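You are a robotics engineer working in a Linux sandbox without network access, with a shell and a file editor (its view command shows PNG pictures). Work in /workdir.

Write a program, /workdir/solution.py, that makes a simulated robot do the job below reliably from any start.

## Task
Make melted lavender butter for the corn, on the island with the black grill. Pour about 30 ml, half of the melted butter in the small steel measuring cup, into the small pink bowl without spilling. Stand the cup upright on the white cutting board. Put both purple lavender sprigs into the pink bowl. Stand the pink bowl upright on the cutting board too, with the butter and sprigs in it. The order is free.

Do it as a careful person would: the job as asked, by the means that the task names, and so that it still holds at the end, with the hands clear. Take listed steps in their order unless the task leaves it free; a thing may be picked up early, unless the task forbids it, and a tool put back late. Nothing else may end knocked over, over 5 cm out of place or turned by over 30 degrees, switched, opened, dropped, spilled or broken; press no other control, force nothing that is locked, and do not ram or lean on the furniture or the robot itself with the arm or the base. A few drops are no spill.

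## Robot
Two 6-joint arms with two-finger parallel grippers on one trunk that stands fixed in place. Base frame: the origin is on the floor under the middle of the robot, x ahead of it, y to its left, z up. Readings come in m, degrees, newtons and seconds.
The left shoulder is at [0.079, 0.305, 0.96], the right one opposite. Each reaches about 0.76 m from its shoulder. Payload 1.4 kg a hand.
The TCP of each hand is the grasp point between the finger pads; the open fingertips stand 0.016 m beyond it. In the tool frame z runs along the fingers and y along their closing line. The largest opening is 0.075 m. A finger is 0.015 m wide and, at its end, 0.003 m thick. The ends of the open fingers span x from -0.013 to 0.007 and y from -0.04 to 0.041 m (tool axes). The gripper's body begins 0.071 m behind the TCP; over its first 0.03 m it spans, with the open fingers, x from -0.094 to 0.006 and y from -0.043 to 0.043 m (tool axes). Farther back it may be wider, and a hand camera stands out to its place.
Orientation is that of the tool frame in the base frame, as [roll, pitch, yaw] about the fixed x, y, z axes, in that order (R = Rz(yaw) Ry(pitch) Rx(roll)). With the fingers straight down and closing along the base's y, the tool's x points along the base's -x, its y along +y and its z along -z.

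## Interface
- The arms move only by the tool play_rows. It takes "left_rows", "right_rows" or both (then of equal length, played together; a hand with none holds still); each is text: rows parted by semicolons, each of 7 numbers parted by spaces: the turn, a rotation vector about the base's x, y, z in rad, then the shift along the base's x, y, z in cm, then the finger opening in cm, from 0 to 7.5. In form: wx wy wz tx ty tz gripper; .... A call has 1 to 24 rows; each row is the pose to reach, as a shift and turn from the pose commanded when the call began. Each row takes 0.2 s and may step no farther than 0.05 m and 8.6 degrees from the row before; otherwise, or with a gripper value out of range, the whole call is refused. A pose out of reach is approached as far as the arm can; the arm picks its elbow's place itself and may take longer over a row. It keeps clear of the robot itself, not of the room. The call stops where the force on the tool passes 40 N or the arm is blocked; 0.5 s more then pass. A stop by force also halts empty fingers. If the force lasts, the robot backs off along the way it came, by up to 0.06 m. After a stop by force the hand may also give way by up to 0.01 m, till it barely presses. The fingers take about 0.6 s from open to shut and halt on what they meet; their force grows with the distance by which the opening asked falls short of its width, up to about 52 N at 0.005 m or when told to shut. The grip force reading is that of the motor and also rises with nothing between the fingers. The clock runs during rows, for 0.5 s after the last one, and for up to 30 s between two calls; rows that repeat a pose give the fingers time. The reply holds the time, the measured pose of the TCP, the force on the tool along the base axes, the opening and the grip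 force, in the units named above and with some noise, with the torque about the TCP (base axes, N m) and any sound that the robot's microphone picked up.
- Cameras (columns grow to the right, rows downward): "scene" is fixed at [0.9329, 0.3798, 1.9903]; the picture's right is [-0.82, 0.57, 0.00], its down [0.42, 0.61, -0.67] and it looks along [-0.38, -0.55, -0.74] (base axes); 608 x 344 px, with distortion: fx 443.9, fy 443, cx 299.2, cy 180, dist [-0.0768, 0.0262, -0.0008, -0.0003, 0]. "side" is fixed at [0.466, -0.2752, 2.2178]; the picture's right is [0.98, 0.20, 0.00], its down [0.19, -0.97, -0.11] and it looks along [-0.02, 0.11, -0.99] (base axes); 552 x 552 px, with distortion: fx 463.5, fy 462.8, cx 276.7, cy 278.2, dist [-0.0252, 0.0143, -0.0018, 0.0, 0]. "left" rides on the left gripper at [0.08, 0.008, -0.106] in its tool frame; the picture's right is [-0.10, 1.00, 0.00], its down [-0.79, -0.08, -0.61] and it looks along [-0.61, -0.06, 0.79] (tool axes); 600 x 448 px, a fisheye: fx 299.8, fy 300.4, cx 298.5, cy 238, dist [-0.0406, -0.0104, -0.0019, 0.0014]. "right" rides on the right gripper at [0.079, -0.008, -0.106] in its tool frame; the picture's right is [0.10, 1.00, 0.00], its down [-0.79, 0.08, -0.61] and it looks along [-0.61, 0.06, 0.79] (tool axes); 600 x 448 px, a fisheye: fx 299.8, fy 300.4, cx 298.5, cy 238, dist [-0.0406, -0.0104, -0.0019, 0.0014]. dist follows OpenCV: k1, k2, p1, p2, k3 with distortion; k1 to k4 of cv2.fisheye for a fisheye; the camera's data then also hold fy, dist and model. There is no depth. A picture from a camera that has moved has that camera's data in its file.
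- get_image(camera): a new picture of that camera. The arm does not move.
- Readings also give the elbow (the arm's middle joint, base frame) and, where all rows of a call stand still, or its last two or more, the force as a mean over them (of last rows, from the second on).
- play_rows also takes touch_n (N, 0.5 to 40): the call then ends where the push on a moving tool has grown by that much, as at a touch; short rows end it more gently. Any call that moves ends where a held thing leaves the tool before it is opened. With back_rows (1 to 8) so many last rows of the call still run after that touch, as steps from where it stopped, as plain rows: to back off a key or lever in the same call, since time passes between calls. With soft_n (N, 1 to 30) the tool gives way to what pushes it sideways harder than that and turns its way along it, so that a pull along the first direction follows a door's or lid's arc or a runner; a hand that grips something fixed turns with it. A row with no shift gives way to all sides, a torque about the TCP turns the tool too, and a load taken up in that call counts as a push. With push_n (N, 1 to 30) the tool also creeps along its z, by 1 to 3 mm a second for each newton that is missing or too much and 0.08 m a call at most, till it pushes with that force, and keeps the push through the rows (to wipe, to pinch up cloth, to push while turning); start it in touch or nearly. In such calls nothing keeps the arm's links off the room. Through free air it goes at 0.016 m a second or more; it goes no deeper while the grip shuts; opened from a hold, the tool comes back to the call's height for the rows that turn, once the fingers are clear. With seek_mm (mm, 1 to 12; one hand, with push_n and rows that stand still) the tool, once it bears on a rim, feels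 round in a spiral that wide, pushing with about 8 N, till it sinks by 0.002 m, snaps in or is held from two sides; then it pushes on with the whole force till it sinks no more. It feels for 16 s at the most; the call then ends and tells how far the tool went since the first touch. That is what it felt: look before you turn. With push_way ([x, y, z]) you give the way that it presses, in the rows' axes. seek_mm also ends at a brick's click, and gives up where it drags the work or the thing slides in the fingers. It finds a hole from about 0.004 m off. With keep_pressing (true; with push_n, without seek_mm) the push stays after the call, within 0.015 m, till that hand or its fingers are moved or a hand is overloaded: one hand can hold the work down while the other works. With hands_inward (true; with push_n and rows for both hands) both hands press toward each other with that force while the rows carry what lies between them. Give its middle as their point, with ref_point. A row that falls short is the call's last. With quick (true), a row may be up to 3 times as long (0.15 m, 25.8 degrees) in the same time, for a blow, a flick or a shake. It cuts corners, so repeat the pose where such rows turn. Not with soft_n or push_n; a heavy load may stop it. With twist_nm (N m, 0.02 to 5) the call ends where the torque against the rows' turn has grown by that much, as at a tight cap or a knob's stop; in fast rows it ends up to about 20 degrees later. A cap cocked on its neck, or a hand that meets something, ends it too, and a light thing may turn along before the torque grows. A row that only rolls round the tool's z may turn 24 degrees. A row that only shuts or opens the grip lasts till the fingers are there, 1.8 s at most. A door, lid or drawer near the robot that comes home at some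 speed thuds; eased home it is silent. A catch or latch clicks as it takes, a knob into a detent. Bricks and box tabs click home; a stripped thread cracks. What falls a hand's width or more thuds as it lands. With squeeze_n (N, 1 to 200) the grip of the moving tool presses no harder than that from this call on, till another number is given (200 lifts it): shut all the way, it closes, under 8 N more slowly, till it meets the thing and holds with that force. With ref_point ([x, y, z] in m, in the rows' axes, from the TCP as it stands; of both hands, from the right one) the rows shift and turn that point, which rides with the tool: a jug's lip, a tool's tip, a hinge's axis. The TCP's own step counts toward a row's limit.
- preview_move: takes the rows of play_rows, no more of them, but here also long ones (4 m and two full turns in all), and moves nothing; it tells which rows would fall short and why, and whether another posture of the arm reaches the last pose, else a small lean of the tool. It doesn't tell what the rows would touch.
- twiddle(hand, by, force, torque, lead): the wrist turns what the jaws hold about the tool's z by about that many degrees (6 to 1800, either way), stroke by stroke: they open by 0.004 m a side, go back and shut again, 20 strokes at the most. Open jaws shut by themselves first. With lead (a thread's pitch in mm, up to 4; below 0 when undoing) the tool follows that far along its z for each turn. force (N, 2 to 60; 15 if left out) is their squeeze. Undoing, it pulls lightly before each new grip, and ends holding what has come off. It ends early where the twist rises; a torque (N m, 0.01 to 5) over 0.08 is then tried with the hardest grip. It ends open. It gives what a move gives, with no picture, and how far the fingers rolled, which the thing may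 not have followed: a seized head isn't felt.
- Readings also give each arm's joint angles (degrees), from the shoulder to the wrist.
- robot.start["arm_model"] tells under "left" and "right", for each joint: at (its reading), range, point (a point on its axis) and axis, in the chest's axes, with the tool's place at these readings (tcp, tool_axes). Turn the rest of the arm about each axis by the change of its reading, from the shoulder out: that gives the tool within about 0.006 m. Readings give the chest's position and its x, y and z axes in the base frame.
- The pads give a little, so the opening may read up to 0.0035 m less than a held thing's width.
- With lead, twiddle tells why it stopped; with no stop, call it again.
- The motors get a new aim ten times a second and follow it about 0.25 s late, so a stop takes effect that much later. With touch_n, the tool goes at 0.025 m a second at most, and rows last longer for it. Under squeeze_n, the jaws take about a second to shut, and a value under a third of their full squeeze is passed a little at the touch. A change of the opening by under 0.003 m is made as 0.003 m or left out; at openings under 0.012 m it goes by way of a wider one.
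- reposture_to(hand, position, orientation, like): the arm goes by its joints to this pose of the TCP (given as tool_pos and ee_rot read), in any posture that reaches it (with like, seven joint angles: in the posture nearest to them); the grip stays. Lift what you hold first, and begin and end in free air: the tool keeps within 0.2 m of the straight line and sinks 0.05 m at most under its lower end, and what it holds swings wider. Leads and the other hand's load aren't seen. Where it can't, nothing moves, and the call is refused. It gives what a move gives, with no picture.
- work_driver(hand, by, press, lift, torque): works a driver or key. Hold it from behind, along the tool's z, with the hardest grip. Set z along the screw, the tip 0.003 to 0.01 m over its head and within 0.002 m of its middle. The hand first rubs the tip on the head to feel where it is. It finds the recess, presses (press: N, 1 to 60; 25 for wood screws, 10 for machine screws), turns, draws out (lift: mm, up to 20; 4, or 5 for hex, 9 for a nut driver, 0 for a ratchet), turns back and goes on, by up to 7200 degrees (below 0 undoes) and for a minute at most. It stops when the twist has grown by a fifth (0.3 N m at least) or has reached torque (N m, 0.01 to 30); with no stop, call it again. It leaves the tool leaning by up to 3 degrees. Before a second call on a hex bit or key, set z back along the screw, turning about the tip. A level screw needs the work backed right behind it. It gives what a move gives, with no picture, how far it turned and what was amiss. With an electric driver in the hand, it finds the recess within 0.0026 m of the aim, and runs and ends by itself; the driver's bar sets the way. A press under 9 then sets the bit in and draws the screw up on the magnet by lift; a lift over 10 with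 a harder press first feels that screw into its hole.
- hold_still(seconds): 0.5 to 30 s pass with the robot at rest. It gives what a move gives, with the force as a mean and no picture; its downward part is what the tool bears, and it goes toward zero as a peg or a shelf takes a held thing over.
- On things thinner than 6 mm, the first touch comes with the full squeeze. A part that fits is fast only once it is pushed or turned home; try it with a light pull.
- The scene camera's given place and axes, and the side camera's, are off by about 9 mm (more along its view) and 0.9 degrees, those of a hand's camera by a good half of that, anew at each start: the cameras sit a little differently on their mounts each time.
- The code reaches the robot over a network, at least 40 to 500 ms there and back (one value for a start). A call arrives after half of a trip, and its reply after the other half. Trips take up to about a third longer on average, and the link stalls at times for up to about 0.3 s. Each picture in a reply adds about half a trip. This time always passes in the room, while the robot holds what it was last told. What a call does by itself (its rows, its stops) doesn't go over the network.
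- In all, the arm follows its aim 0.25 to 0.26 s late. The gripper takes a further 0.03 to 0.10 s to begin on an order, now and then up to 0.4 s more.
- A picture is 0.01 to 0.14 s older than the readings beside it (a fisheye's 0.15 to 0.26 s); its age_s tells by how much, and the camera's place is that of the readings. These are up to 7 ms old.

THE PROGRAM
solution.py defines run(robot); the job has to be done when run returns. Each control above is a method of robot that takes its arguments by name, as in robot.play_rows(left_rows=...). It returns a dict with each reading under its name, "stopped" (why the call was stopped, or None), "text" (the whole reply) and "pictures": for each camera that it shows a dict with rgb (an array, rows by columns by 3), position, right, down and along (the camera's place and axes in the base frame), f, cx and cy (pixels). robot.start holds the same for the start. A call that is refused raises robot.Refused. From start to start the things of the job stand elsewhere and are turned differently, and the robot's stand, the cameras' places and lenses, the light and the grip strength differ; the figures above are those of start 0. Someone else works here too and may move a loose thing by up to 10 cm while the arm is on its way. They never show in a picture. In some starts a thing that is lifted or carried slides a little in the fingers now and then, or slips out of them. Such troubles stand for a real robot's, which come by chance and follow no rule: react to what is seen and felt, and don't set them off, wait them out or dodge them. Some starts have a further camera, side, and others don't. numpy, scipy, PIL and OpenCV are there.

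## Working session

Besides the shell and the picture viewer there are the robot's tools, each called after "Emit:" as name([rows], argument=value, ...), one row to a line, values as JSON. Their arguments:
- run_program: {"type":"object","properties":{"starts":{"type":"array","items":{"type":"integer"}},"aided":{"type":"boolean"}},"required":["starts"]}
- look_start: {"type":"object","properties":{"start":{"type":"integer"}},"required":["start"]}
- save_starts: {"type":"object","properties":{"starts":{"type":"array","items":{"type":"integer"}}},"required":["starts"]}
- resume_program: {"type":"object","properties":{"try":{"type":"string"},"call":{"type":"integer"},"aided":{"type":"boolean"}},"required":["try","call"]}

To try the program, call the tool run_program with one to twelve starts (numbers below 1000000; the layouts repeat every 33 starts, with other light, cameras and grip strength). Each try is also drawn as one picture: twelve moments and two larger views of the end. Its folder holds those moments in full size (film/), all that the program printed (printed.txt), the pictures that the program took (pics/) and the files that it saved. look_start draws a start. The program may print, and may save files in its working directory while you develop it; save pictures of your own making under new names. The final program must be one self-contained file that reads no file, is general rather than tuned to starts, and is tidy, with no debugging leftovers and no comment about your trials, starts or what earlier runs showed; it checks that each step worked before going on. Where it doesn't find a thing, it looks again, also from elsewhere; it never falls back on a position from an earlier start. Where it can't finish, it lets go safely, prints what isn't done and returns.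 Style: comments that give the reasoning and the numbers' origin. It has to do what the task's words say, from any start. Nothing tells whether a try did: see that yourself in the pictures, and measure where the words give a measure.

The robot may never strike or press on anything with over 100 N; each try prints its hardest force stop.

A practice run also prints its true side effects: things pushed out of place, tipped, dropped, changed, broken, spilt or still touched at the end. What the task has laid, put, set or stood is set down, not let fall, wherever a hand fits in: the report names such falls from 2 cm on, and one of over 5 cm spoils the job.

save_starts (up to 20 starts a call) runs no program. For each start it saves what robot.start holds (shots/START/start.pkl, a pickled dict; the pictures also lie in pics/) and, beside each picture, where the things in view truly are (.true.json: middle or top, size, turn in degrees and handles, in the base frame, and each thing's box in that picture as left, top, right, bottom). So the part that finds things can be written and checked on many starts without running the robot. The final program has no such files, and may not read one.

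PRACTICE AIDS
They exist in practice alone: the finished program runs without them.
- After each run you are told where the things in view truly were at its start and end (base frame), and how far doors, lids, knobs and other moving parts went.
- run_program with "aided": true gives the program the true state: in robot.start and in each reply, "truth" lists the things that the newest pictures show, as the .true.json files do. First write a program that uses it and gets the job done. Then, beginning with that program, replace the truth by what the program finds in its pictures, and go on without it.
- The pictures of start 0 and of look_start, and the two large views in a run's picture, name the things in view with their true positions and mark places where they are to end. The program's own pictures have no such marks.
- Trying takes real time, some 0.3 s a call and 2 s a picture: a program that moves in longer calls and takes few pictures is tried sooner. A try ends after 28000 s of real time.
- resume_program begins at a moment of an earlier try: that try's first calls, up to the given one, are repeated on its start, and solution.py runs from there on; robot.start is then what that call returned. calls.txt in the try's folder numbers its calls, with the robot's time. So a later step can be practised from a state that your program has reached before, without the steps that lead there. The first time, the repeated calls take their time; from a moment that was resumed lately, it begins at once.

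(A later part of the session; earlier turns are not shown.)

```bash
cd /workdir; cat src/p4b_find.py src/p4c_eye.py
```

```text
# ---------------------------------------------------------------------------------------------
# Finding things in a picture.
# ---------------------------------------------------------------------------------------------
def ramp(values, low, high):
    return np.clip((values - low) / (high - low), 0, 1)


def butter_colour(red, blue, light):
    """Butter has hardly any blue (-1 and less); the steel wall above it mirrors it (-0.6)."""
    return ramp(-blue, 0.25, 0.55) * ramp(red, 0.0, 0.08)


def bowl_colour(red, blue, light):
    """The bowl is redder (0.05) and bluer (0.19) than the worktop; the board is less red."""
    return ramp(red + 0.6 * blue, 0.04, 0.14) * ramp(blue, -0.02, 0.06) * ramp(light, -1.3, -0.9)


class Rim:
    """What a vessel's rim looks like: a level circle with a colour inside it.

    alone: how much it counts against a place that the colour goes on outside the circle.
    """

    def __init__(self, radius, height, colour, alone, strength):
        self.radius, self.height, self.colour = radius, height, colour
        self.alone, self.strength = alone, strength

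    def search(self, view, foot, within, slack):
        """The place of the vessel's foot at which the colour best ends in a circle, if any.

        It looks up to within (m) to the sides of foot, and up to slack above and below.
        """
        step, band = self.radius / 16, 0.16 * self.radius
        out = length(cells((0, 0), self.radius + band, step, 0)) - self.radius
        found = []
        for rise in np.linspace(-slack, slack, 1 + 2 * int(np.ceil(np.sqrt(slack / 0.008)))):
            points = cells(foot, within + self.radius + band, step, foot[2] + rise + self.height)
            *colours, seen = view.colours(points)
            match = self.colour(*colours)
            inner, share = mean_under(match, seen, (out < 0) & (out > -band))
            outer, _ = mean_under(match, seen, (out > 0) & (out < band))
            middle, _ = mean_under(np.maximum(match, butter_colour(*colours)), seen, out < 0)
            # A pool in the bowl looks just like the cup, except that it has pink all round it.
            pink, _ = mean_under(bowl_colour(*colours), seen, (out > 0) & (out < band))
            rating = (inner - self.alone * outer) * middle * ramp(share, 0.2, 0.6) * (pink < 0.5)
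            rating[length(points[..., :2] - foot[:2]) > within] = 0
            best = np.unravel_index(np.argmax(rating), rating.shape)
            found.append((rating[best], points[best] - [0, 0, self.height]))
        rating, place = max(found, key=lambda f: f[0])
        return place if rating > 0.2 else None

    def refine(self, view, foot, slack):
        """Fits the circle to edges. Gives the foot's place and the share of the rim that fits."""
        outward = ring(1, 0, 90)
        circle = foot + self.radius * outward + [0, 0, self.height]
        moved = np.zeros(3)
        # The search is good to a tenth of the radius, which takes more pixels from close by.
        widest = max(5, round(0.1 * self.radius * view.focal[0] / length(foot - view.pose[:3, 3])))
        for reach in (widest, 5, 3, 2):
            pixels, across, strong = view.edges(circle + moved, outward, reach, self.strength)

            def misses(move):
                return ((view.pixels(circle + move) - pixels) * across).sum(1)[strong > 0.1]

            moved = robust_fit(misses, moved, (0.02, 0.02, slack), reach / 3, 3)
        return foot + moved, (np.abs(misses(moved)) < 1.2).sum() / len(circle)

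    def lets_see(self, points, camera, foot):
        """Whether a camera sees these points in the vessel over its near wall."""
        share = (foot[2] + self.height - points[..., 2:]) / (camera[..., 2:] - points[..., 2:])
        return length((points + share * (camera - points) - foot)[..., :2]) < 0.9 * self.radius

    def find(self, view, foot, within, slack=0.008, needed=0.35):
        place = self.search(view, foot, within, slack)
        if place is None:
            return None
        place, share = self.refine(view, place, slack + 0.001)
        return place if share >= needed else None


BOWL_RIM = Rim(BOWL_RADIUS, BOWL_HEIGHT - 0.0004, bowl_colour, 1,
               lambda red, blue, light: 3 * red + 2.5 * blue + np.abs(light) * 0.6 + light * 0.2)
CUP_RIM = Rim(CUP_INSIDE, CUP_HEIGHT - 0.001, butter_colour, 1.8,
              lambda red, blue, light: 0.6 * red - blue + 0.3 * light)


def best_outline(match, seen, points, within, yaws, inside):
    """x, y and yaw of the outline in which match, a map of the points, best ends; or None.

    inside(points, place) tells how far points lie inside the outline.
    """
    near, step = points[..., :2].mean((0, 1)), points[1, 0, 0] - points[0, 0, 0]
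    kernel, found = cells((0, 0), 0.33, step, TOP), []
    for yaw in yaws:
        depth = inside(kernel, np.array([0, 0, yaw]))
        inner, share = mean_under(match, seen, (depth > 0) & (depth < 0.025))
        outer, _ = mean_under(match, seen, (depth < 0) & (depth > -0.025))
        rating = (inner - outer) * np.sqrt(np.maximum(share, 0))
        rating[(np.abs(points[..., :2] - near) > within).any(-1)] = 0
        best = np.unravel_index(np.argmax(rating), rating.shape)
        found.append((rating[best], np.r_[points[best][:2], yaw]))
    rating, place = max(found, key=lambda f: f[0])
    return place if rating > 0.15 else None


def find_board(views, near, within, yaws, step):
    """The rectangle that is paler and greener than what lies round it."""
    points = cells(near, np.add(within, 0.32), step, BOARD_TOP)
    total = count = 0
    for view in views:
        red, blue, light, seen = view.colours(points)
        seen &= light > -0.6    # what is darker is an arm or a thing in front of it
        # The board is less red (-0.05) and bluer (0.09) than the worktop.
        total = total + seen * ramp(0.5 * blue - red, 0.02, 0.07) * ramp(-red, -0.01, 0.02)
        count = count + seen
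    return best_outline(total / np.maximum(count, 1), count > 0, points, within, yaws, inside_board)


def find_grill(views, near, within, yaws, step, heights):
    """The patch over which the views show black, or the food on it, at all these heights."""
    points = cells(near, np.add(within, 0.32), step, TOP)
    total = count = 0
    for view in views:
        red, blue, light, seen = view.colours(np.array([points + [0, 0, z] for z in heights]))
        # The grill's light is about -1.8; shadows on the worktop stay above -1.
        match = np.max([ramp(-light, 0.8, 1.3), ramp(red, 0.2, 0.3), ramp(-blue, 0.6, 0.8)], 0)
        seen &= bowl_colour(red, blue, light) < 0.5
        total = total + np.where(seen, match, 1).min(0) * seen.any(0)
        count = count + seen.any(0)
    return best_outline(total / np.maximum(count, 1), count > 0, points, within, yaws, inside_grill)


def find_edge(views, near):
    """x of the island's edge, where the bright worktop begins between the robot and a point."""
    points = cells((near[0] - 0.2, near[1]), (0.2, 0.12), 0.004, TOP)
    total = count = 0
    for view in views:
        red, blue, light, seen = view.colours(points)
        total, count = total + (seen * np.clip(light, -1, 0)).sum(1), count + seen.sum(1)
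    light = total / np.maximum(count, 1)
    return points[2 + np.argmax((light[4:] - light[:-4]) * (count[:-4] > 20)), 0, 0]


def purple_colour(red, blue, light):
    """Lavender is as blue as the bowl or more so, but far darker."""
    return ramp(blue, 0.04, 0.14) * ramp(-light, 0.55, 0.85)


def black_colour(red, blue, light):
    return ramp(-light, 1.1, 1.6)


def mug_colour(red, blue, light):
    """The mug is a pale yellow (blue -0.28); the wooden cupboards are redder and darker."""
    return ramp(-blue, 0.14, 0.22) * ramp(blue, -0.5, -0.4) * ramp(-red, -0.11, -0.07)


# The other things that are tall enough to be in the way: the radius to keep off, and the
# colours that they show at some heights.
JAR = (0.032, ((purple_colour, 0.008, (0.01, 0.025, 0.04, 0.055)), (black_colour, 0.012, (0.1,))))
MUG = (0.065, ((mug_colour, 0.028, (0.0, 0.02)), (mug_colour, 0.038, (0.1, 0.12))))


def find_post(views, near, within, look):
    """x, y, radius and top of an upright thing with that look, or None."""
    points, rating = cells(near, within, 0.008, TOP), 1
    for colour, radius, heights in look[1]:
        samples = points[:, :, None] + np.concatenate([ring(radius, z, 4) for z in heights])
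        total = count = 0
        for view in views:
            *colours, seen = view.colours(samples)
            total, count = total + (seen * colour(*colours)).mean(-1), count + seen.mean(-1)
        rating = rating * total / (count + 0.3)
    best = np.unravel_index(np.argmax(rating), rating.shape)
    return np.r_[points[best][:2], look[0], POST_TOP] if rating[best] > 0.2 else None


def board_edges(view, board):
    """Points on the board's outline (in its own frame), their pixels and the way across them."""
    outward = np.repeat([(1, 0, 0), (-1, 0, 0), (0, 1, 0), (0, -1, 0)], 12, 0)
    along = np.tile(np.linspace(-0.85, 0.85, 12), 4)[:, None] * outward[:, [1, 0, 2]]
    points, pose = (outward + along) * [*BOARD_HALF, 0], board_pose(board)
    pixels, across, strong = view.edges(apply(pose, points), outward @ pose[:3, :3].T, 6,
                                        lambda red, blue, light: 2 * blue - 3 * red + light)
    some = (strong > 0.08) & (view.sample(pixels - 3 * across)[:, 1] > 0.7)
    return points[some], pixels[some], across[some]


def find_fingertips(views, expected):
    """The pixels of the two fingertips, from pictures that were taken with the same opening."""
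    # The fingers are black in all pictures, while the worktop passes behind them in some.
    brightest = np.max([view.image[..., 1] / view.white[1] for view in views], 0)
    tips = []
    for column, row in np.round(expected).astype(int):
        fine = cv2.resize(brightest[row - 45:row + 75, column - 45:column + 45], None, fx=4, fy=4)
        _, labels = cv2.connectedComponents((fine < 0.55).astype(np.uint8))
        if not labels[-1].any():
            return None
        rows, columns = np.nonzero(labels == np.argmax(np.bincount(labels[-1])[1:]) + 1)
        end = rows < rows.min() + 6
        if rows.min() == 0 or np.ptp(columns[end]) > 50:
            return None
        tips.append((np.array([columns[end].mean(), rows.min() - 0.5]) - 1.5) / 4
                    + [column - 45, row - 45])
    return np.array(tips)


def find_sprigs(view, near, within, height=TOP):
    """(rating, pose) of each sprig within some distance of a point; x points to its head."""
    points = cells(near, within + 0.04, 0.003, height + 0.004)
    red, blue, light, seen = view.colours(points)
    blue = (blue * seen).astype(np.float32)
    spots = (cv2.blur(blue, (3, 3)) - cv2.blur(blue, (11, 11))) * (blue > 0.12) * (light < 0.3)
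    peaks = (spots > 0.06) & (spots == cv2.dilate(spots, np.ones((21, 21))))
    heads = points[peaks][np.argsort(-spots[peaks])[:8]]
    found = [sprig for head in heads for sprig in sprigs_by(view, head)]
    return distinct([sprig for sprig in found if length(sprig[1][:2, 3] - near[:2]) < within])


def sprigs_by(view, spot):
    """The sprigs that have their heads near a blue spot.

    The head is bluer (by 0.4) and the leafy middle less red (by 0.08) than what lies on both
    sides of them, and both are darker. A clear picture rates about 0.8.
    """
    points, found = cells((0, 0), 0.11, 0.0015, 0), []
    red, blue, light, seen = view.colours(points + spot)
    maps = np.dstack([blue, -red, -light, seen]).astype(np.float32)
    middle, near = (len(points) - 1) / 2, length(points + [0.036, 0, 0]) < 0.042
    for yaw in range(0, 360, 4):
        turning = cv2.getRotationMatrix2D((middle, middle), -yaw, 1)
        # Means over strips of 4.5 x 40 mm, and how they stand out from those 9 mm to each side.
        means = cv2.blur(cv2.warpAffine(maps, turning, maps.shape[:2]), (3, 27))
        beside = np.maximum(np.roll(means, 6, 1), np.roll(means, -6, 1))
        bluer, greener, darker, _ = np.moveaxis(means - beside, -1, 0)
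        blue, green, dark, seen = np.moveaxis(means, -1, 0)
        head = np.maximum(bluer / 0.35, 0) * ramp(blue, 0.05, 0.2)
        # A head that juts out over the island's edge has the dark floor behind it.
        head *= np.maximum(ramp(darker, 0.03, 0.15), (beside[..., 2] > 0.6) * ramp(dark, 0, 0.15))
        leaves = np.maximum(greener / 0.06, 0) * ramp(darker, 0.02, 0.1) * ramp(green, -0.02, 0.02)
        # The head's middle is 36 mm ahead of the sprig's, that of the leaves 10 mm behind it.
        rating = near * np.sqrt(np.roll(head * (seen > 0.9), -24, 0)
                                * np.roll(leaves * (seen > 0.9) * (dark < 1.2), 7, 0))
        peaks = (rating > 0.32) & (rating == cv2.dilate(rating, np.ones((15, 15))))
        found += [(value, shift(*spot) @ turn("z", yaw) @ shift(*place))
                  for value, place in zip(rating[peaks], points[peaks])]
    return found


def distinct(sprigs):
    """The best of each group of (rating, pose) that have their heads in the same place."""
    kept = []
    for rating, pose in sorted(sprigs, key=lambda sprig: -sprig[0]):
        head = apply(pose, [(0.035, 0, 0)])
        if all(from_line(head, *apply(other, [(0.015, 0, 0), (0.055, 0, 0)])) > 0.008
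               for _, other in kept):
            kept.append((rating, pose))
    return kept


def find_handle(sightings):
    """The heading of the cup's handle, from views and the cup's place in each of them.

    Steel may be bright or dark, but the handle has a sharp edge 10 mm to each side.
    """
    yaws, total = np.arange(-180, 180, 2), 0
    out, side, across = np.meshgrid(np.linspace(0.05, 0.11, 13), np.array([-1, 1]),
                                    np.arange(0.006, 0.0141, 0.001), indexing="ij")
    strip = np.stack([out, side * across, np.full(out.shape, HANDLE_HEIGHT)], -1)
    for view, foot in sightings:
        points = apply(shift(*foot) @ turn("z", yaws), strip.reshape(-1, 3))
        red, blue, light, seen = (a.reshape(-1, *out.shape) for a in view.colours(points))
        steps = sum(weight * np.abs(a[..., 3:] - a[..., :-3])
                    for weight, a in ((1, light), (2, blue), (3, red))).max(-1)
        total = total + (np.minimum(steps.min(-1), 0.4) * seen.all((2, 3))).mean(1)
    rival = total[np.abs(wrap(yaws - yaws[np.argmax(total)])) > 30].max()
    return yaws[np.argmax(total)] if total.max() > 1.3 * rival else None


def butter_depth(view, foot):
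    """How high the butter stands in the cup: where it meets its darker image in the far wall."""
    away = foot[:2] - view.pose[:2, 3]
    outward = np.c_[direction(heading(away) + np.linspace(-40, 40, 21)), np.zeros(21)]
    heights = np.arange(0.004, 0.036, 0.0005)
    radii = np.interp(heights, (0, CUP_HEIGHT), (CUP_FLOOR, CUP_INSIDE))
    points = foot + radii[:, None, None] * outward + heights[:, None, None] * [0, 0, 1]
    red, blue, light, seen = view.colours(points)
    seen &= CUP_RIM.lets_see(points, view.pose[:3, 3], foot)
    fall = np.median((light[:-4] - light[4:]) * (seen[:-4] & seen[4:]), 1)
    return heights[2 + np.argmax(fall)] if fall.max() > 0.08 else None


def pool_radius(view, foot):
    """The radius of the pool of butter in the bowl; None where its edge is hidden."""
    outward, radii = ring(1, 0, 72), np.arange(0.006, 0.056, 0.00025)
    heights = np.interp(radii, POOL[:, 0], POOL[:, 1])
    points = foot + radii[:, None, None] * outward + heights[:, None, None] * [0, 0, 1]
    pixels = view.pixels(points)
    seen = view.shows(pixels) & BOWL_RIM.lets_see(points, view.pose[:3, 3], foot)
    red, green, blue = np.moveaxis(view.sample(pixels), -1, 0)
    butter = seen & (blue < 0.6 * green)
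    # The pool ends where the blue rises most over 3 mm, from butter to pink. It also rises at
    # a lamp's glare on the pool, but that is brighter and mostly has more butter beyond it.
    beyond = np.logical_or.accumulate(butter[::-1])[::-1]
    rise = ((blue[12:] - blue[:-12]) * (butter[:-12] & seen[12:] & ~beyond[12:])
            * (red[12:] < 1.15 * red[:-12]))
    some = rise.max(0) > 0.1
    if some.sum() < 24:
        inner = (radii < 0.03)[:, None] & seen
        return 0.0 if inner.sum() > 2000 and butter[inner].mean() < 0.1 else None
    weights = np.maximum(rise - 0.7 * rise.max(0), 0)[:, some]
    ends = radii[6:-6] @ weights / weights.sum(0)
    # The rim gives the pool's middle to about 2 mm, so that is fitted along with the radius.
    fit = robust_fit(lambda v: (v[0] + outward[some, :2] @ v[1:] - ends) / 0.001,
                     (np.median(ends), 0, 0), (1, 0.002, 0.002), 0.7)
    debug('pool', some.sum(), fit, np.median(np.abs(fit[0] + outward[some, :2] @ fit[1:] - ends)))
    return fit[0]


def heads_in_bowl(view, foot):
    """About how many heads of lavender lie in the bowl, each covering some 2.4 square cm."""
    points = cells(foot, 0.066, 0.001, foot[2] + 0.045)
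    red, blue, light, seen = view.colours(points)
    inside = seen & (length(points[..., :2] - foot[:2]) < 0.066)
    pink = np.median(blue[inside & (blue > -0.1)]) if (inside & (blue > -0.1)).any() else 0
    return (inside & (blue > pink + 0.12) & (light < -0.1)).sum() / 240


# ---------------------------------------------------------------------------------------------
# The hand's camera.
# ---------------------------------------------------------------------------------------------
def fingertips(opening):
    """The middles of the edges with which the fingers end, on the camera's side."""
    return np.array([(0.005, sign * (opening / 2 + 0.0015), FINGERTIP) for sign in (-1, 1)])


class Eye:
    def __init__(self, robot, arm):
        self.robot, self.arm = robot, arm
        self.first = View(robot.start["pictures"][arm.name])
        self.given_mount = inverse(arm.read_pose) @ self.first.pose     # on the tool
        self.mount, self.seat = self.given_mount, np.zeros(6)
        self.white = None

    def place(self, view, opening, load=None):
        """Blanks out the gripper and its load in a view."""
        balls = hand_balls(opening)
        to_camera = inverse(self.mount)
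        corners = np.r_[np.eye(3), -np.eye(3)]
        fingers = balls[balls[:, 2] > -0.08]
        parts = [(to_camera, fingers[fingers[:, 1] * sign > 0]) for sign in (-1, 1)]
        parts.append((to_camera, np.array([(x, y, z, 0.004) for x in (0.004, -0.09)
                                           for y in (-0.05, 0.05) for z in (-0.068, -0.15)])))
        if load is not None:
            parts.append((to_camera @ load.pose, load.balls[length(load.balls[:, :2]) < 0.075]))
        for pose, part in parts:
            view.hide(apply(pose, (part[:, None, :3] + part[:, None, 3:] * corners).reshape(-1, 3)))
        return view

    def look(self):
        # A picture is up to 0.26 s old, and the arm has to have been at rest by then.
        self.arm.wait(0.5)
        view = View(self.robot.get_image(camera=self.arm.name)["pictures"][self.arm.name])
        view.read_q, view.pose = self.arm.read_q, self.arm.pose @ self.mount
        self.place(view, self.arm.width, self.arm.load)
        worktop = cells((0.58, view.pose[1, 3]), (0.24, 0.3), 0.01, TOP)
        if self.white is None:
            balance([view], worktop)
        else:
            view.expose(self.white, worktop)
        return view

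    def sight(self, opening, load=None):
        """Gives a test of whether points would be in the picture from poses of the tool."""
        blank = copy.copy(self.first)
        blank.clear = blank.clear.copy()
        self.place(blank, opening, load)
        return lambda tool, points: blank.shows(
            blank.project(apply(inverse(tool @ self.mount), points)))

    def viewpoints(self, wanted, distances, count=30000):
        """Random joint angles, clear of everything, from which all the wanted points are seen."""
        arm, target = self.arm, np.mean(wanted, 0)
        swing, tilt, lean, roll, far, across, up = arm.random.uniform(
            (-25, -5, -30, -130, distances[0], -0.5, -0.7), (25, 65, 30, 130, distances[1], 0.5, 0),
            (count, 7)).T
        ahead = heading(target - shoulder(arm.side))
        cameras = (turn("z", ahead + swing) @ turn("y", -tilt)
                   @ turn("x", lean) @ turn("z", roll) @ FINGERS_DOWN @ self.mount)
        ray = np.c_[across, up, np.ones(count)]
        ray = (cameras[:, :3, :3] @ (ray / length(ray)[:, None])[..., None])[..., 0]
        cameras[:, :3, 3] = target - far[:, None] * ray
        tools = cameras @ inverse(self.mount)
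        q = arm.solve(tools)
        # From under 33 degrees above the worktop, rims are too flat to be measured well.
        q = q[self.sight(arm.opening)(tools, wanted).all(1) & (-ray[:, 2] > np.sin(np.radians(33)))
              & (arm.reach_left(q) > 4) & (np.abs(arm.side * q[:, 0] - ahead) < 40)]
        # The fingers stay above the bowl's rim, wherever someone may put the bowl meanwhile.
        q = q[tool_pose(arm.side, q)[:, 2, 3] > TOP + BOWL_HEIGHT + 0.04]
        return q[arm.room(q) > 0.02]

    def calibrate(self, views, tips, sightings, board=None):
        """Finds the joints' offsets and the camera's seat, and corrects the views by them.

        They are what makes all views agree on where each thing is, and the fingertips appear
        where they do. sightings: (view, rim, middle of the rim in the camera's frame).
        Gives the median miss, which is under 1 if all is as expected.
        """
        arm = self.arm
        rims = list(dict.fromkeys(rim for _, rim, _ in sightings))
        which = np.array([rims.index(rim) for _, rim, _ in sightings])
        where = [views.index(view) for view, _, _ in sightings]
        seen = np.array([middle for _, _, middle in sightings])
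        read_q = np.array([view.read_q for view in views])
        edges = [] if board is None else [board_edges(view, board) for view in views]
        board = np.zeros(3) if board is None else board

        def residuals(values):
            mount = self.given_mount @ small_pose(values[6:12])
            to_camera = inverse(tool_pose(arm.side, read_q + values[:6]) @ mount)
            middles = np.c_[values[15:].reshape(-1, 2), [TOP + rim.height for rim in rims]]
            expected = apply(to_camera[where], middles[which, None])[:, 0]
            # Slack in the joints leaves 1.5 mm, and 0.6 pixels of a rim's size tell its distance.
            misses = [(expected * (length(seen) / length(expected))[:, None] - seen) / 0.0015,
                      np.log(length(expected) / length(seen)) / length(seen)
                      * [500 * rims[k].radius for k in which]]
            for pose, (points, pixels, across) in zip(to_camera, edges):
                points = apply(pose @ board_pose(board + values[12:15]), points)
                misses.append(((views[0].project(points) - pixels) * across).sum(1) / 2)
            if tips is not None:
                misses.append(2 * (views[0].project(apply(inverse(mount), fingertips(OPEN))) - tips))
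            return np.concatenate([miss.ravel() for miss in misses])

        places = np.array([apply(view.pose, [middle])[0, :2] for view, _, middle in sightings])
        values = np.r_[arm.offsets, self.seat, 0, 0, 0,
                       np.ravel([np.median(places[which == k], 0) for k in range(len(rims))])]
        # The errors that the robot's description names: degrees for joints, m and degrees for
        # the camera's seat. The places of the things are free.
        priors = np.r_[1, 1, 1.5, 2.5, 2.5, 2.5, 0.005, 0.005, 0.012, 0.5, 0.5, 0.5, 0.1, 0.1, 10,
                       [10] * 2 * len(rims)]
        for scale in (30, 8, 2) if not edges else (4, 1.5):
            values = robust_fit(residuals, values, priors, scale, 4)
        arm.offsets, self.seat = values[:6], values[6:12]
        self.mount = self.given_mount @ small_pose(self.seat)
        for view in views:
            view.pose = tool_pose(arm.side, view.read_q + arm.offsets) @ self.mount
        return np.median(np.abs(residuals(values)))


def spread_out(candidates, start, count):
    """So many of these joint angles as differ most, in an order that keeps the ways short."""
    chosen = list(candidates[np.argsort(length(candidates - start))[:1]])
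    while len(chosen) < count:
        apart = length((candidates[:, None] - np.array(chosen)) * [2, 1, 1, 1, 1.3, 0.5]).min(1)
        chosen.append(candidates[np.argmax(apart)])
    tour = [start]
    while chosen:
        tour.append(chosen.pop(np.argmin(length(np.array(chosen) - tour[-1]))))
    return tour[1:]
```

```bash
cd /workdir; cat src/p5_plans.py
```

```text
# ---------------------------------------------------------------------------------------------
# Choosing grasps. Cup and bowl are both wider than the gripper opens, so each is pinched by its
# wall, with one finger inside, above the butter. The pads then bear the weight's torque by
# pressure, not by friction, and the grasp is free to go round the rim to where the arm reaches.
# A plan's worth is its least room (m), plus a little for what else is wished for.
# ---------------------------------------------------------------------------------------------
STRADDLE = 0.034        # the opening with which the fingers go down on both sides of a wall
SHUT = 0.004            # about what they stand open on it
SPRIG_OPENING = 0.028
SPRIG_HOVER = 0.085     # above the bowl's rim, wherever someone may put the bowl
AMPLE = 0.022           # more room than this makes a plan no better
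CARRY = 0.03            # a vessel is lifted by this much before it goes anywhere
TILTS = np.array([25, 45, 58, 70])      # a pour is checked at these tilts of the cup


class Vessel:
    """pinch: radius, height and outward lean of the wall where the TCP takes it.

    hover: how far above that the fingertips are higher than any rim. droop: degrees by which
    the weight tips it in the grip, which no reading shows. foot: the radius that it stands on.
    """

    def __init__(self, name, rim, balls, pinch, hover, droop, foot):
        self.name, self.rim, self.balls, self.pinch = name, rim, balls, pinch
        self.hover, self.droop, self.foot = hover, droop, foot

    def grasps(self, around, pitch, facing):
        """Poses of the tool that pinch the wall, in the vessel's frame.

        around: where on the rim; pitch: the turn about the closing line, which is free;
        facing: 0 or 180, the side on which the camera is.
        """
        radius, height, lean = self.pinch
        return (turn("z", around) @ shift(radius, 0, height) @ turn("y", lean)
                @ turn("z", facing + 90) @ turn("y", -pitch) @ FINGERS_DOWN)

    def above(self, grasp, height):
        """The pose, in the vessel's frame, from which the fingers come down along the wall."""
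        out = grasp[..., :2, 3] / self.pinch[0] * height * np.tan(np.radians(self.pinch[2]))
        return shift(out[..., 0], out[..., 1], height) @ grasp

    def load(self, grasp):
        """The vessel as it hangs in the fingers."""
        hinge = turn("z", heading(grasp[:2, 3])) @ shift(self.pinch[0], 0, self.pinch[1])
        return Load(inverse(grasp) @ hinge @ turn("y", -self.droop) @ inverse(hinge), self.balls)


CUP = Vessel("cup", CUP_RIM, CUP_BALLS, (0.037, CUP_HEIGHT - 0.009, 0), 0.065, 4, 0.039)
BOWL = Vessel("bowl", BOWL_RIM, BOWL_BALLS, (0.0675, BOWL_HEIGHT - 0.014, 15), 0.055, 3, 0.05)


def grasp_room(arm, vessel, grasps):
    """The room that the arm has on its way down to these grasps and at the lift."""
    poses = [vessel.above(grasps, height) for height in (0, 0.02, vessel.hover)]
    q = arm.solve(arm.world.at[vessel.name] @ np.stack(poses, -3))
    return arm.room(q, STRADDLE, tips_touch=(vessel.name,)).min(-1)


def pouring_pose(bowl, spout, towards, tilt):
    """The cup's pose when it pours over the point spout of its rim, towards a heading.

    The lip stays over the bowl's middle, as low as leaves the foot 15 mm over the bowl's rim.
    """
    over_rim = np.interp(tilt, [0, 25, 45, 60], [0.074, 0.052, 0.034, 0.024])
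    return (shift(bowl[0, 3], bowl[1, 3], bowl[2, 3] + BOWL_HEIGHT + over_rim) @ turn("z", towards)
            @ turn("y", tilt) @ shift(-CUP_INSIDE, 0, -CUP_HEIGHT) @ turn("z", -spout))


def best_pour(eye, load):
    """The worth, spout and heading of the best way to pour with the cup so held."""
    arm, bowl = eye.arm, eye.arm.world.at["bowl"]
    pinch = heading(inverse(load.pose)[:2, 3])
    spout, towards = grid(np.arange(-180, 180, 15), np.arange(-180, 180, 15))
    cups = pouring_pose(bowl, spout[:, None], towards[:, None], TILTS)
    tools = cups @ inverse(load.pose)
    q = arm.solve(tools)
    # The butter must run neither over the fingers nor along the handle.
    some = ((np.abs(wrap(spout - pinch)) >= 95) & (np.abs(spout) >= 75)
            & (arm.reach_left(q).min(1) > 2))
    if not some.any():
        return -1, 0, 0
    spout, towards, cups, tools, q = (a[some] for a in (spout, towards, cups, tools, q))
    room = arm.room(q, SHUT, load, load_touches=("bowl",)).min(1)
    handle = from_wall(apply(cups, CUP_BALLS[-8:, :3]), bowl, BOWL_WALL).min((1, 2)) - 0.007
    # The camera has to see about half of the bowl's rim, and of the pool's edge within it.
    in_sight, pool = eye.sight(SHUT, load), apply(bowl, ring(0.035, 0.009, 24))
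    rim_seen = in_sight(tools[:, :3], apply(bowl, ring(BOWL_RADIUS, BOWL_HEIGHT, 24)))
    cameras = (tools[:, 2] @ eye.mount)[:, None, :3, 3]
    pool_seen = in_sight(tools[:, 2], pool) & BOWL_RIM.lets_see(pool, cameras, bowl[:3, 3])
    seen = np.minimum(rim_seen.mean(2).min(1), pool_seen.mean(1))
    worth = (np.minimum(np.minimum(room, handle), AMPLE) - 0.04 * np.maximum(0.6 - seen, 0)
             - 0.00002 * (180 - np.abs(wrap(spout - pinch))))
    best = np.argmax(worth)
    return worth[best], spout[best], towards[best]


def board_places(arm, vessel, load, keep_free=None):
    """Worth and pose of the places on the board at which a vessel so held can be stood.

    keep_free: spots, of which it is to leave at least one to the bowl and the hand on it.
    """
    board = arm.world.board
    across, along, yaw = grid(np.arange(-0.12, 0.121, 0.015), np.arange(-0.21, 0.211, 0.03),
                              np.arange(-180, 180, 15))
    places = board_pose(board) @ shift(across, along) @ turn("z", yaw)
    inside = inside_board(places[:, :3, 3], board) - vessel.foot
    tools = (places @ inverse(load.pose))[:, None]
    q = arm.solve(shift(z=np.array([0, CARRY])) @ tools)
    some = (inside > 0.012) & (arm.reach_left(q).min(1) > 2)
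    places, inside, q = places[some], inside[some], q[some]
    room = np.minimum(arm.room(q, SHUT, load, load_touches=("top",)).min(1),
                      arm.room(q[:, 0], STRADDLE))
    worth = np.minimum(room, AMPLE) - 0.4 * np.maximum(0.04 - inside, 0)
    if keep_free is not None and len(keep_free):
        ends = apply(places, [(0, 0, 0), (HANDLE_END - CUP_OUTSIDE, 0, 0)])[..., None, :2]
        worth -= 0.15 * np.maximum(0.19 - length(ends - keep_free).min(1).max(1), 0)
    return worth, places


def best_grasp(arm, vessel, worth_of, dislike):
    """The grasp on a vessel that leaves most room, both at the grasp and in what follows.

    worth_of(load, needed) rates what follows, and may give up once that is less than needed.
    """
    around, pitch, facing = grid(np.arange(-180, 180, 15), np.arange(0, 51, 10), (0, 180))
    grasps = vessel.grasps(around, pitch, facing)
    room = np.minimum(grasp_room(arm, vessel, grasps), AMPLE)
    # A little chance in the choice keeps a second try from being just like the first.
    bonus = arm.random.uniform(0, 0.001, len(room)) - dislike(around)
    pose, best = arm.world.at.pop(vessel.name), (-1, None)
    for k in np.argsort(-room - bonus):
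        if room[k] < 0.003 or room[k] + bonus[k] < best[0] + 0.003:
            break
        worth = min(room[k], worth_of(vessel.load(grasps[k]), best[0] - bonus[k])) + bonus[k]
        best = max(best, (worth, grasps[k]), key=lambda plan: plan[0])
    arm.world.at[vessel.name] = pose
    if best[0] < -0.02:
        raise Trouble(f"no grasp on the {vessel.name} will do")
    return best[1]


def sprig_grasps(along, skew, pitch, lean, facing):
    """Poses of the tool, in a sprig's frame, whose lowest corner is level with its underside."""
    poses = turn("x", lean) @ turn("z", facing) @ turn("y", -pitch) @ FINGERS_DOWN
    corners = apply(poses, [(-0.008, 0, FINGERTIP), (0.007, 0, FINGERTIP)])
    lowest = np.take_along_axis(corners, corners[..., 2].argmin(-1)[..., None, None], -2)[..., 0, :]
    tip = np.where(np.abs(pitch)[..., None] < 8, corners.mean(-2), lowest)
    return (shift(along) @ turn("z", skew)
            @ shift(-tip[..., 0], -tip[..., 1], -0.004 - lowest[..., 2]) @ poses)


def over_sprig(arm, tools, share=1.0):
    """Poses on the way up from a sprig; far out it leans back, since the arm reaches less high."""
    out = tools[..., :2, 3] - shoulder(arm.side)[:2]
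    back = out * (np.clip(length(out) - 0.45, 0, 0.04) / length(out))[..., None]
    return shift(-share * back[..., 0], -share * back[..., 1], share * SPRIG_HOVER) @ tools


def sprig_room(eye, sprig, grasps, opening):
    """The room on the way down to a sprig, and how much of the sprig is in sight from above."""
    arm = eye.arm
    tools = np.stack([over_sprig(arm, sprig @ grasps, share) for share in (0, 0.35, 1)], -3)
    room = arm.room(arm.solve(tools), opening, tips_touch=("top",)).min(-1)
    seen = eye.sight(opening)(tools[..., 2, :, :], apply(sprig, SPRIG_BALLS[1:, :3]))
    return room, seen.mean(-1)


def held_sprig(grasp):
    """A sprig as it lies in the fingers, which turn it square to themselves as they shut."""
    along = apply(grasp, [(0, 0, FINGERTIP)])[0, 0]
    skew = wrap(2 * heading(grasp[:2, 1]) - 180) / 2
    return Load(inverse(grasp) @ shift(along) @ turn("z", skew) @ shift(-along), SPRIG_BALLS)


def best_sprig_grasp(eye, sprig, others):
    """Worth and pose of the best grasp on a sprig, or None.

    The hand may pitch along the sprig, but hardly lean across it: with one fingertip on the
    worktop, the other would then pass over a stem that is only 6 mm high.
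    """
    choices = grid((-0.012, 0, 0.012, 0.024), np.arange(-30, 31, 15), np.arange(-40, 41, 10),
                   (-8, -4, 0, 4, 8), (0, 180))
    # At a steep pitch the fingers' slanting edges lie low, and must not cross the sprig.
    along, skew, pitch, lean, facing = (a[(choices[1] == 0) | (choices[2] <= 20)] for a in choices)
    grasps = sprig_grasps(along, skew, pitch, lean, facing)
    room, seen = sprig_room(eye, sprig, grasps, SPRIG_OPENING)
    tips = apply(sprig @ grasps, fingertips(SPRIG_OPENING))
    for other in others:
        room = np.minimum(room, from_line(tips, *apply(other, SPRIG_BALLS[[0, -1], :3])).min(1))
    worth = (np.minimum(room, 0.012) + 0.008 * seen - 0.0005 * np.abs(lean) - 0.1 * np.abs(along)
             - 0.0002 * np.abs(skew) - 0.00005 * np.abs(pitch - 10)
             + eye.arm.random.uniform(0, 0.001, len(room)))
    for k in [k for k in np.argsort(-worth) if room[k] > 0.005][:20]:
        if best_release(eye.arm, held_sprig(grasps[k]).pose, [])[0] > 0.006:
            return worth[k], grasps[k]
    return None


def best_rake(eye, sprig):
    """Where the shut fingers go down behind a sprig, and the pull that brings it into the open.

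    Caught in its middle it comes along; caught nearer to one end it also swings round.
    """
    world, plans = eye.arm.world, []
    pitch, lean, facing = grid(np.arange(-40, 41, 10), np.arange(-40, 41, 5), (0, 180))
    for along, towards in zip(*grid((0, -0.03, 0.03), (65, 90, 115, -65, -90, -115))):
        pull = np.r_[direction(towards), 0] * (0.04 if along else 0.07)
        # Friction resists its turning as if it all lay 33 mm from the middle.
        swing = np.degrees(along * pull[1] / (along**2 + 0.033**2))
        after = sprig @ shift(*pull) @ shift(along) @ turn("z", swing) @ shift(-along)
        grasps = shift(y=-0.015 * np.sign(towards)) @ sprig_grasps(along, 0, pitch, lean, facing)
        ends = apply(sprig, [(along, -0.015 * np.sign(towards), 0), pull + [along, 0, 0]])
        if (min(ends[:, 0].min() - 0.012, after[0, 3] - 0.028) < world.edge
                or world.distance(apply(after, SPRIG_BALLS[:, :3]), ("top",)).min() < 0.01):
            continue
        room, seen = sprig_room(eye, sprig, grasps, 0)
        room = np.minimum(room, sprig_room(eye, sprig @ shift(*pull), grasps, 0)[0])
        worth = (np.minimum(room, 0.012) + 0.006 * seen - 0.0002 * np.abs(lean)
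                 - 0.0001 * np.abs(pitch) + eye.arm.random.uniform(0, 0.001, len(room)))
        best = np.argmax(worth - (room < 0.003))
        if room[best] >= 0.003 and (then := best_sprig_grasp(eye, after, [])) is not None:
            plans.append((worth[best] + then[0] - 0.0001 * abs(abs(towards) - 90) - 0.1 * abs(along),
                          grasps[best], pull))
    if not plans:
        raise Trouble("the hand does not get at the sprig")
    return max(plans, key=lambda plan: plan[0])[1:]


def best_release(arm, held, others):
    """Room and pose of the tool that lay a sprig so held across the bowl, beside the others."""
    bowl = arm.world.at["bowl"]
    yaw, slant, roll = grid(np.arange(-180, 180, 15), np.arange(-30, 31, 15), np.arange(-40, 41, 10))
    # The bowl is half a ball, in which a sprig comes to rest 34 mm from the middle of the rim.
    tools = (bowl @ shift(z=BOWL_HEIGHT) @ turn("z", yaw) @ turn("y", slant)
             @ shift(z=-0.027 + 0.005 * len(others)) @ turn("x", roll) @ inverse(held))
    q = arm.solve(shift(z=np.array([0, 0.025, 0.055])) @ tools[:, None])
    room = np.minimum(arm.room(q, 0.016).min(1), 0.018)
    # Head to tail, the sprigs can be told apart, and leave most of the rim free for the fingers.
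    worth = room - sum(0.00003 * np.abs(wrap(yaw - other + 180)) for other in others)
    best = np.argmax(worth - 0.00003 * np.abs(roll) - 0.00015 * np.abs(slant))
    return room[best], tools[best]
```

```bash
cd /workdir; sed -n 1,330p src/p6_job.py
```

```text
# ---------------------------------------------------------------------------------------------
# Keeping track of where things are.
# ---------------------------------------------------------------------------------------------
MOVED = 0.012       # looks from different postures agree to about 4 mm; more than this is a move


def first_glance(robot, world):
    """Rough places (to 3 cm) from the fixed cameras, which say where the hand has to look."""
    pictures = robot.start["pictures"]
    for _ in range(3):
        views, bowl = [], None
        for name in ("side", "scene"):
            if name in pictures:
                view = View(pictures[name])
                if (found := bowl_from_afar(view)) is not None:
                    views.append(view)
                    bowl = found
        if views:
            # The island lies across the robot's front, and the grill stands square on it.
            near, within = (0.7, bowl[1]), (0.3, 0.5)
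            world.board = find_board(views, near, within, np.arange(-90, 90, 5), 0.01)
            world.grill = find_grill(views, near, within, np.arange(-30, 31, 10), 0.01, (0.02, 0.11))
        if world.board is not None and world.grill is not None:
            world.at["bowl"] = shift(*bowl[:2], TOP)
            for view in views:
                if (cup := CUP_RIM.search(view, np.r_[bowl[:2], TOP], 0.5, 0)) is not None:
                    world.at["cup"] = shift(*cup)
            return
        pictures = {name: robot.get_image(camera=name)["pictures"][name]
                    for name in ("side", "scene") if name in pictures}
    raise Trouble("the fixed cameras do not show bowl, board and grill")


def bowl_from_afar(view):
    # The island may end anywhere, so its colour is taken piece by piece, and then by the bowl.
    for y in (0, -0.45, 0.45):
        balance([view], cells((0.6, y), 0.25, 0.01, TOP))
        if (bowl := BOWL_RIM.search(view, np.array([0.55, y, TOP]), 0.4, 0)) is not None:
            balance([view], cells(bowl, (0.12, 0.35), 0.01, TOP))
            if BOWL_RIM.find(view, bowl, 0.05, 0.02, 0.3) is not None:
                return bowl
    return None


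class Scout:
    """Looks for things with the hand's camera and keeps the world up to date."""

    def __init__(self, eye):
        self.eye, self.arm, self.world = eye, eye.arm, eye.arm.world
        self.cup_sightings = []     # views of the cup as it stands now, and its foot in each

    def tour(self, wanted, distances, count=1, anew=False):
        """Views of some points from so many postures: the nearest one first, unless anew."""
        candidates = self.eye.viewpoints(wanted, distances)
        if anew:
            candidates = candidates[:4]
        views = []
        for q in spread_out(candidates, self.arm.q, min(count, len(candidates))):
            self.arm.go(q)
            views.append(self.eye.look())
        return views

    def surround(self, place, radius, height):
        return ring(radius, 0, 8) + [*place[:2], TOP + height]

    def survey(self):
        """Calibrates the camera on the arm, and then finds everything precisely."""
        world = self.world
        for radius in (0.2, 0.25, 0.3):
            if "cup" in world.at:
                break
            bowl = world.at["bowl"][:3, 3]
            for view in self.tour(self.surround(bowl, radius, 0), (0.3, 0.55), 2):
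                if (cup := CUP_RIM.find(view, bowl, 0.5, 0.03, 0.25)) is not None:
                    world.at["cup"] = shift(*cup[:2], TOP)
        if "cup" not in world.at:
            raise Trouble("the cup was not found")
        for _ in range(4):
            views = self.tour(np.r_[self.surround(world.at["bowl"][:2, 3], 0.09, BOWL_HEIGHT),
                                    self.surround(world.at["cup"][:2, 3], 0.06, CUP_HEIGHT)],
                              (0.22, 0.42), 7)
            if len(views) > 3 and self.calibrate(views):
                break
        else:
            raise Trouble("the hand's views do not agree with each other")
        # The arm will work all along the board's near side: see what stands at its two ends.
        corners = apply(board_pose(world.board), np.c_[
            np.transpose(grid((-1, 1), (-1, 1))) * BOARD_HALF, np.zeros(4)])
        for corner in corners[np.argsort(corners[:, 0])[:2]]:
            views += self.tour(np.r_[self.surround(corner, 0.13, 0), self.surround(corner, 0.1, 0.12)],
                               (0.3, 0.55))
        self.find_fixtures(views)
        world.unsure = False
        for view in views:
            self.spot(CUP, view)
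            self.spot(BOWL, view)
        world.sprigs = self.loose_sprigs(views[::2], world.at["bowl"][:3, 3], 0.35)[:2]

    def calibrate(self, views):
        """Tells whether the views could be made to agree; they can't if a thing was moved."""
        eye, world = self.eye, self.world
        middle = (world.at["bowl"] + world.at["cup"])[:2, 3] / 2
        eye.white = balance(views, cells(middle, (0.14, 0.25), 0.01, TOP))
        expected = views[0].project(apply(inverse(eye.mount), fingertips(OPEN)))
        tips, board = find_fingertips(views, expected), None
        # At first the camera is up to 6 degrees and 3 cm off, so the rims are looked for loosely.
        for slack, needed in ((0.032, 0.15), (0.008, 0.35)):
            sightings = [(view, vessel, foot) for vessel in (BOWL, CUP) for view in views
                         if (foot := vessel.rim.find(view, world.at[vessel.name][:3, 3], 0.15,
                                                     slack, needed)) is not None]
            sightings = [(view, vessel.rim,
                          apply(inverse(view.pose), [foot + [0, 0, vessel.rim.height]])[0])
                         for view, vessel, foot in sightings]
            if len(sightings) < len(views):
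                return False
            if slack < 0.01:
                board = find_board(views, world.board, 0.1, world.board[2] + np.arange(-7, 8), 0.004)
            miss = eye.calibrate(views, tips, sightings, board)
        agree = miss < 1
        for vessel in (BOWL, CUP):
            places = [on_level(view, apply(view.pose, [middle])[0], TOP + rim.height)[:2]
                      for view, rim, middle in sightings if rim is vessel.rim]
            if places:
                world.at[vessel.name] = shift(*places[-1], TOP)
            agree &= len(places) > 2 and np.percentile(length(places - np.median(places, 0)), 85) < MOVED
        debug('calib', miss, agree, self.arm.offsets, eye.seat, tips is not None, len(sightings))
        return agree

    def find_fixtures(self, views):
        world = self.world
        self.find_board_again(views)
        world.edge = find_edge(views, world.at["bowl"][:2, 3])
        grill = find_grill(views, world.grill, 0.13, world.grill[2] + np.arange(-14, 15, 2), 0.004, (0,))
        world.grill = world.grill if grill is None else grill
        posts = [find_post(views, world.board, 0.45, look) for look in (JAR, MUG)]
        # The grill hides things behind it, and corn is as yellow as the mug.
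        world.posts = [post for post in posts if post is not None
                       and inside_grill(np.r_[post[:2], TOP], world.grill) < -0.1]

    def find_board_again(self, views):
        world = self.world
        board = find_board(views, world.board, 0.12, world.board[2] + np.arange(-8, 9), 0.004)
        world.board = world.board if board is None else board

    def spot(self, vessel, view, within=0.13):
        """Notes where a view shows a vessel; gives the place of its foot as measured, or None."""
        world, rim = self.world, vessel.rim
        if vessel.name not in world.at:
            return None
        last = world.at[vessel.name]
        foot = rim.find(view, last[:3, 3], within, 0.004)
        if foot is None:
            return None
        # A rim's size tells its distance to a few mm only, and it is known what it stands on.
        level = np.clip(foot[2], *world.footing(foot) + np.array([-0.003, 0.003]))
        place = on_level(view, foot + [0, 0, rim.height], level + rim.height) - [0, 0, rim.height]
        yaw = heading(last[:2, 0])
        if vessel is CUP:
            if length(place - last[:3, 3]) > MOVED:
                self.cup_sightings = []
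            self.cup_sightings.append((view, foot))
            handle = find_handle(self.cup_sightings)
            yaw = yaw if handle is None else handle
        world.at[vessel.name] = shift(*place) @ turn("z", yaw)
        return foot

    def search(self, place, radius, height):
        """Views of a place: one from close by, and then ever wider ones from elsewhere."""
        yield from self.tour(self.surround(place, radius + 0.02, height), (0.18, 0.3))
        for more in (0.02, 0.08, 0.12, 0.12, 0.18, 0.18):
            yield from self.tour(self.surround(place, radius + more, height),
                                 (0.2 + more, 0.32 + 1.3 * more), anew=True)

    def locate(self, vessel):
        """Looks till it has seen the vessel, and the cup's handle from two sides."""
        place = self.world.at[vessel.name][:2, 3]
        for view in self.search(place, vessel.rim.radius + 0.02, vessel.rim.height):
            self.spot(BOWL if vessel is CUP else CUP, view)
            foot = self.spot(vessel, view, 0.2)
            if foot is not None and (vessel is BOWL or len(self.cup_sightings) > 1):
                return view, foot
        raise Trouble(f"the {vessel.name} was not found")

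    def loose_sprigs(self, views, near, within):
        """The poses of the sprigs that lie outside the bowl, the clearest first."""
        world, found = self.world, []
        for view in views:
            for rating, pose in find_sprigs(view, near, within):
                middle, camera = pose[:3, 3], view.pose[:3, 3]
                # The glossy grill mirrors them.
                if (inside_grill(middle, world.grill) < 0
                        and not BOWL_RIM.lets_see(middle, camera, world.at["bowl"][:3, 3])):
                    pose[:3, 3] = on_level(view, middle, world.footing(middle) + 0.004)
                    found.append((rating, pose))
        return [pose for _, pose in distinct(found)]

    def spot_sprigs(self, view, within):
        """Notes where a view shows the loose sprigs; tells whether the first was among them."""
        sprigs = self.world.sprigs
        found = self.loose_sprigs([view], sprigs[0][:3, 3], within)
        pairs = sorted((length(apply(new, SPRIG_BALLS[:, :3]) - apply(old, SPRIG_BALLS[:, :3])).mean(),
                        i, j) for i, old in enumerate(sprigs) for j, new in enumerate(found))
        matched = {}
        for _, i, j in pairs:
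            if i not in matched and j not in matched.values():
                matched[i], sprigs[i] = j, found[j]
        return 0 in matched

    def locate_sprig(self):
        """Looks for the first loose sprig, and failing that for any; tells whether it saw one."""
        world = self.world
        if world.sprigs:
            for view in self.search(world.sprigs[0][:2, 3], 0.06, 0):
                self.spot(BOWL, view)
                if self.spot_sprigs(view, 0.2):
                    return True
        # The arm works in a strip along the island's edge, so that is where sprigs can lie.
        for x, y in zip(*grid((0.1, 0.28), (0.25, 0.05, -0.15))):
            place = np.array([world.edge + x, world.board[1] + y])
            views = self.tour(self.surround(place, 0.12, 0), (0.25, 0.42), 2)
            world.sprigs = self.loose_sprigs(views, place, 0.3)[:2]
            if world.sprigs:
                return True
        return False

    def into_bowl(self, count):
        """Views down into the bowl, and the place of its foot in each."""
        bowl = self.world.at["bowl"][:3, 3]
        candidates = self.eye.viewpoints(self.surround(bowl, 0.09, BOWL_HEIGHT), (0.14, 0.26))
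        cameras = (tool_pose(self.arm.side, candidates) @ self.eye.mount)[:, None, :3, 3]
        floor = BOWL_RIM.lets_see(bowl + ring(0.04, 0.01, 12), cameras, bowl).mean(1)
        candidates, sightings = candidates[floor >= min(floor.max(initial=0), 0.9)], []
        for q in spread_out(candidates, self.arm.q, min(count, len(candidates))):
            self.arm.go(q)
            view = self.eye.look()
            if (foot := self.spot(BOWL, view)) is not None:
                sightings.append((view, foot))
        return sightings


# ---------------------------------------------------------------------------------------------
# The job.
# ---------------------------------------------------------------------------------------------
WANTED = 30.0           # ml
ML_PER_DEGREE = 2.4     # the cup's shape: from 45 degrees on, where 60 ml reach the lip
TRIES = 5


class Job:
    def __init__(self, robot):
        self.robot, self.world = robot, World()
        self.troubles = (Trouble, robot.Refused)
        self.poured = 0.0
        self.laid = []      # the headings of the sprigs in the bowl
        self.held = None    # the vessel in the hand, and where it stood
        self.lost = set()   # vessels that are not where they were thought to be

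    def prepare(self):
        robot, world = self.robot, self.world
        first_glance(robot, world)
        names = ("left", "right") if world.board[1] > 0 else ("right", "left")
        self.arm, idle = (Arm(robot, name, world) for name in names)
        # The robot keeps its hands a quarter of a metre apart, so a near idle arm swings aside.
        if length(idle.pose[:2, 3] - world.at["bowl"][:2, 3]) < 0.55:
            idle.follow(np.linspace(idle.q, np.r_[-85, idle.q[1:]], 20))
        self.eye = Eye(robot, self.arm)
        self.scout = Scout(self.eye)
        self.scout.survey()
        depths = [butter_depth(*sighting) for sighting in self.scout.cup_sightings]
        debug('depths', np.median([d for d in depths if d]), np.array([d for d in depths if d]))
        debug('world', world.board, world.grill, world.posts, {k: (v[:3, 3], heading(v[:2, 0])) for k, v in world.at.items()}, [(v[:3, 3], heading(v[:2, 0])) for v in world.sprigs])

    def on_board(self, vessel):
        pose = self.world.at.get(vessel.name)
        return pose is not None and inside_board(pose[:3, 3], self.world.board) > vessel.foot

    def left_to_do(self):
        """The steps that are not done yet, with their names, in the order that suits them."""
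        ready = not self.world.unsure
        steps = ((self.pour, "pour the butter", self.poured > 0.85 * WANTED),
                 (self.move_cup, "stand the cup on the board", ready and self.on_board(CUP)),
                 (self.move_sprig, "put the sprigs into the bowl", len(self.laid) > 1),
                 (self.move_bowl, "stand the bowl on the board", ready and self.on_board(BOWL)))
        return {step: name for step, name, done in steps if not done}

    def work(self):
        failures, inspected = Counter(), False
        for _ in range(6 * TRIES):
            names = self.left_to_do()
            steps = [step for step in names if failures[step] < TRIES]
            if inspected and not steps:
                return
            # The pour comes first, since sprigs would hide the pool. Any other step that failed
            # waits for the rest, which may clear its way.
            step = min(steps, key=lambda s: failures[s] * (s != self.pour), default=self.inspect)
            inspected = not steps
            debug('STEP', step.__name__)
            try:
                step()
            except self.troubles as trouble:
                print(f"Could not {names.get(step, 'check the result')} yet: {trouble}.")
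                debug('TROUBLE', trouble)
                failures[step] += 1
                self.recover()

    # -- vessels -----------------------------------------------------------------------------
    def come_over(self, vessel, choose):
        """Brings the open fingers over a vessel as it stands now; gives the chosen grasp."""
        arm, world, scout = self.arm, self.world, self.scout
        for _ in range(4):
            if vessel is CUP and len(scout.cup_sightings) < 2:
                scout.locate(CUP)
            planned, grasp = world.at[vessel.name], choose()
            hover = arm.solve(planned @ vessel.above(grasp, vessel.hover))
            arm.opening = STRADDLE
            arm.go(hover)
            view = self.eye.look()
            scout.spot(BOWL if vessel is CUP else CUP, view)
            if scout.spot(vessel, view) is None:
                debug('not seen from hover')
                scout.locate(vessel)
                arm.go(hover)
            now = world.at[vessel.name]
            debug('hover', vessel.name, (inverse(planned) @ now)[:3, 3], heading(grasp[:2, 3]), grasp_room(arm, vessel, grasp))
            if length((now - planned)[:2, 3]) < MOVED and grasp_room(arm, vessel, grasp) > 0:
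                return grasp
        raise Trouble(f"the {vessel.name} does not stay in its place")
```

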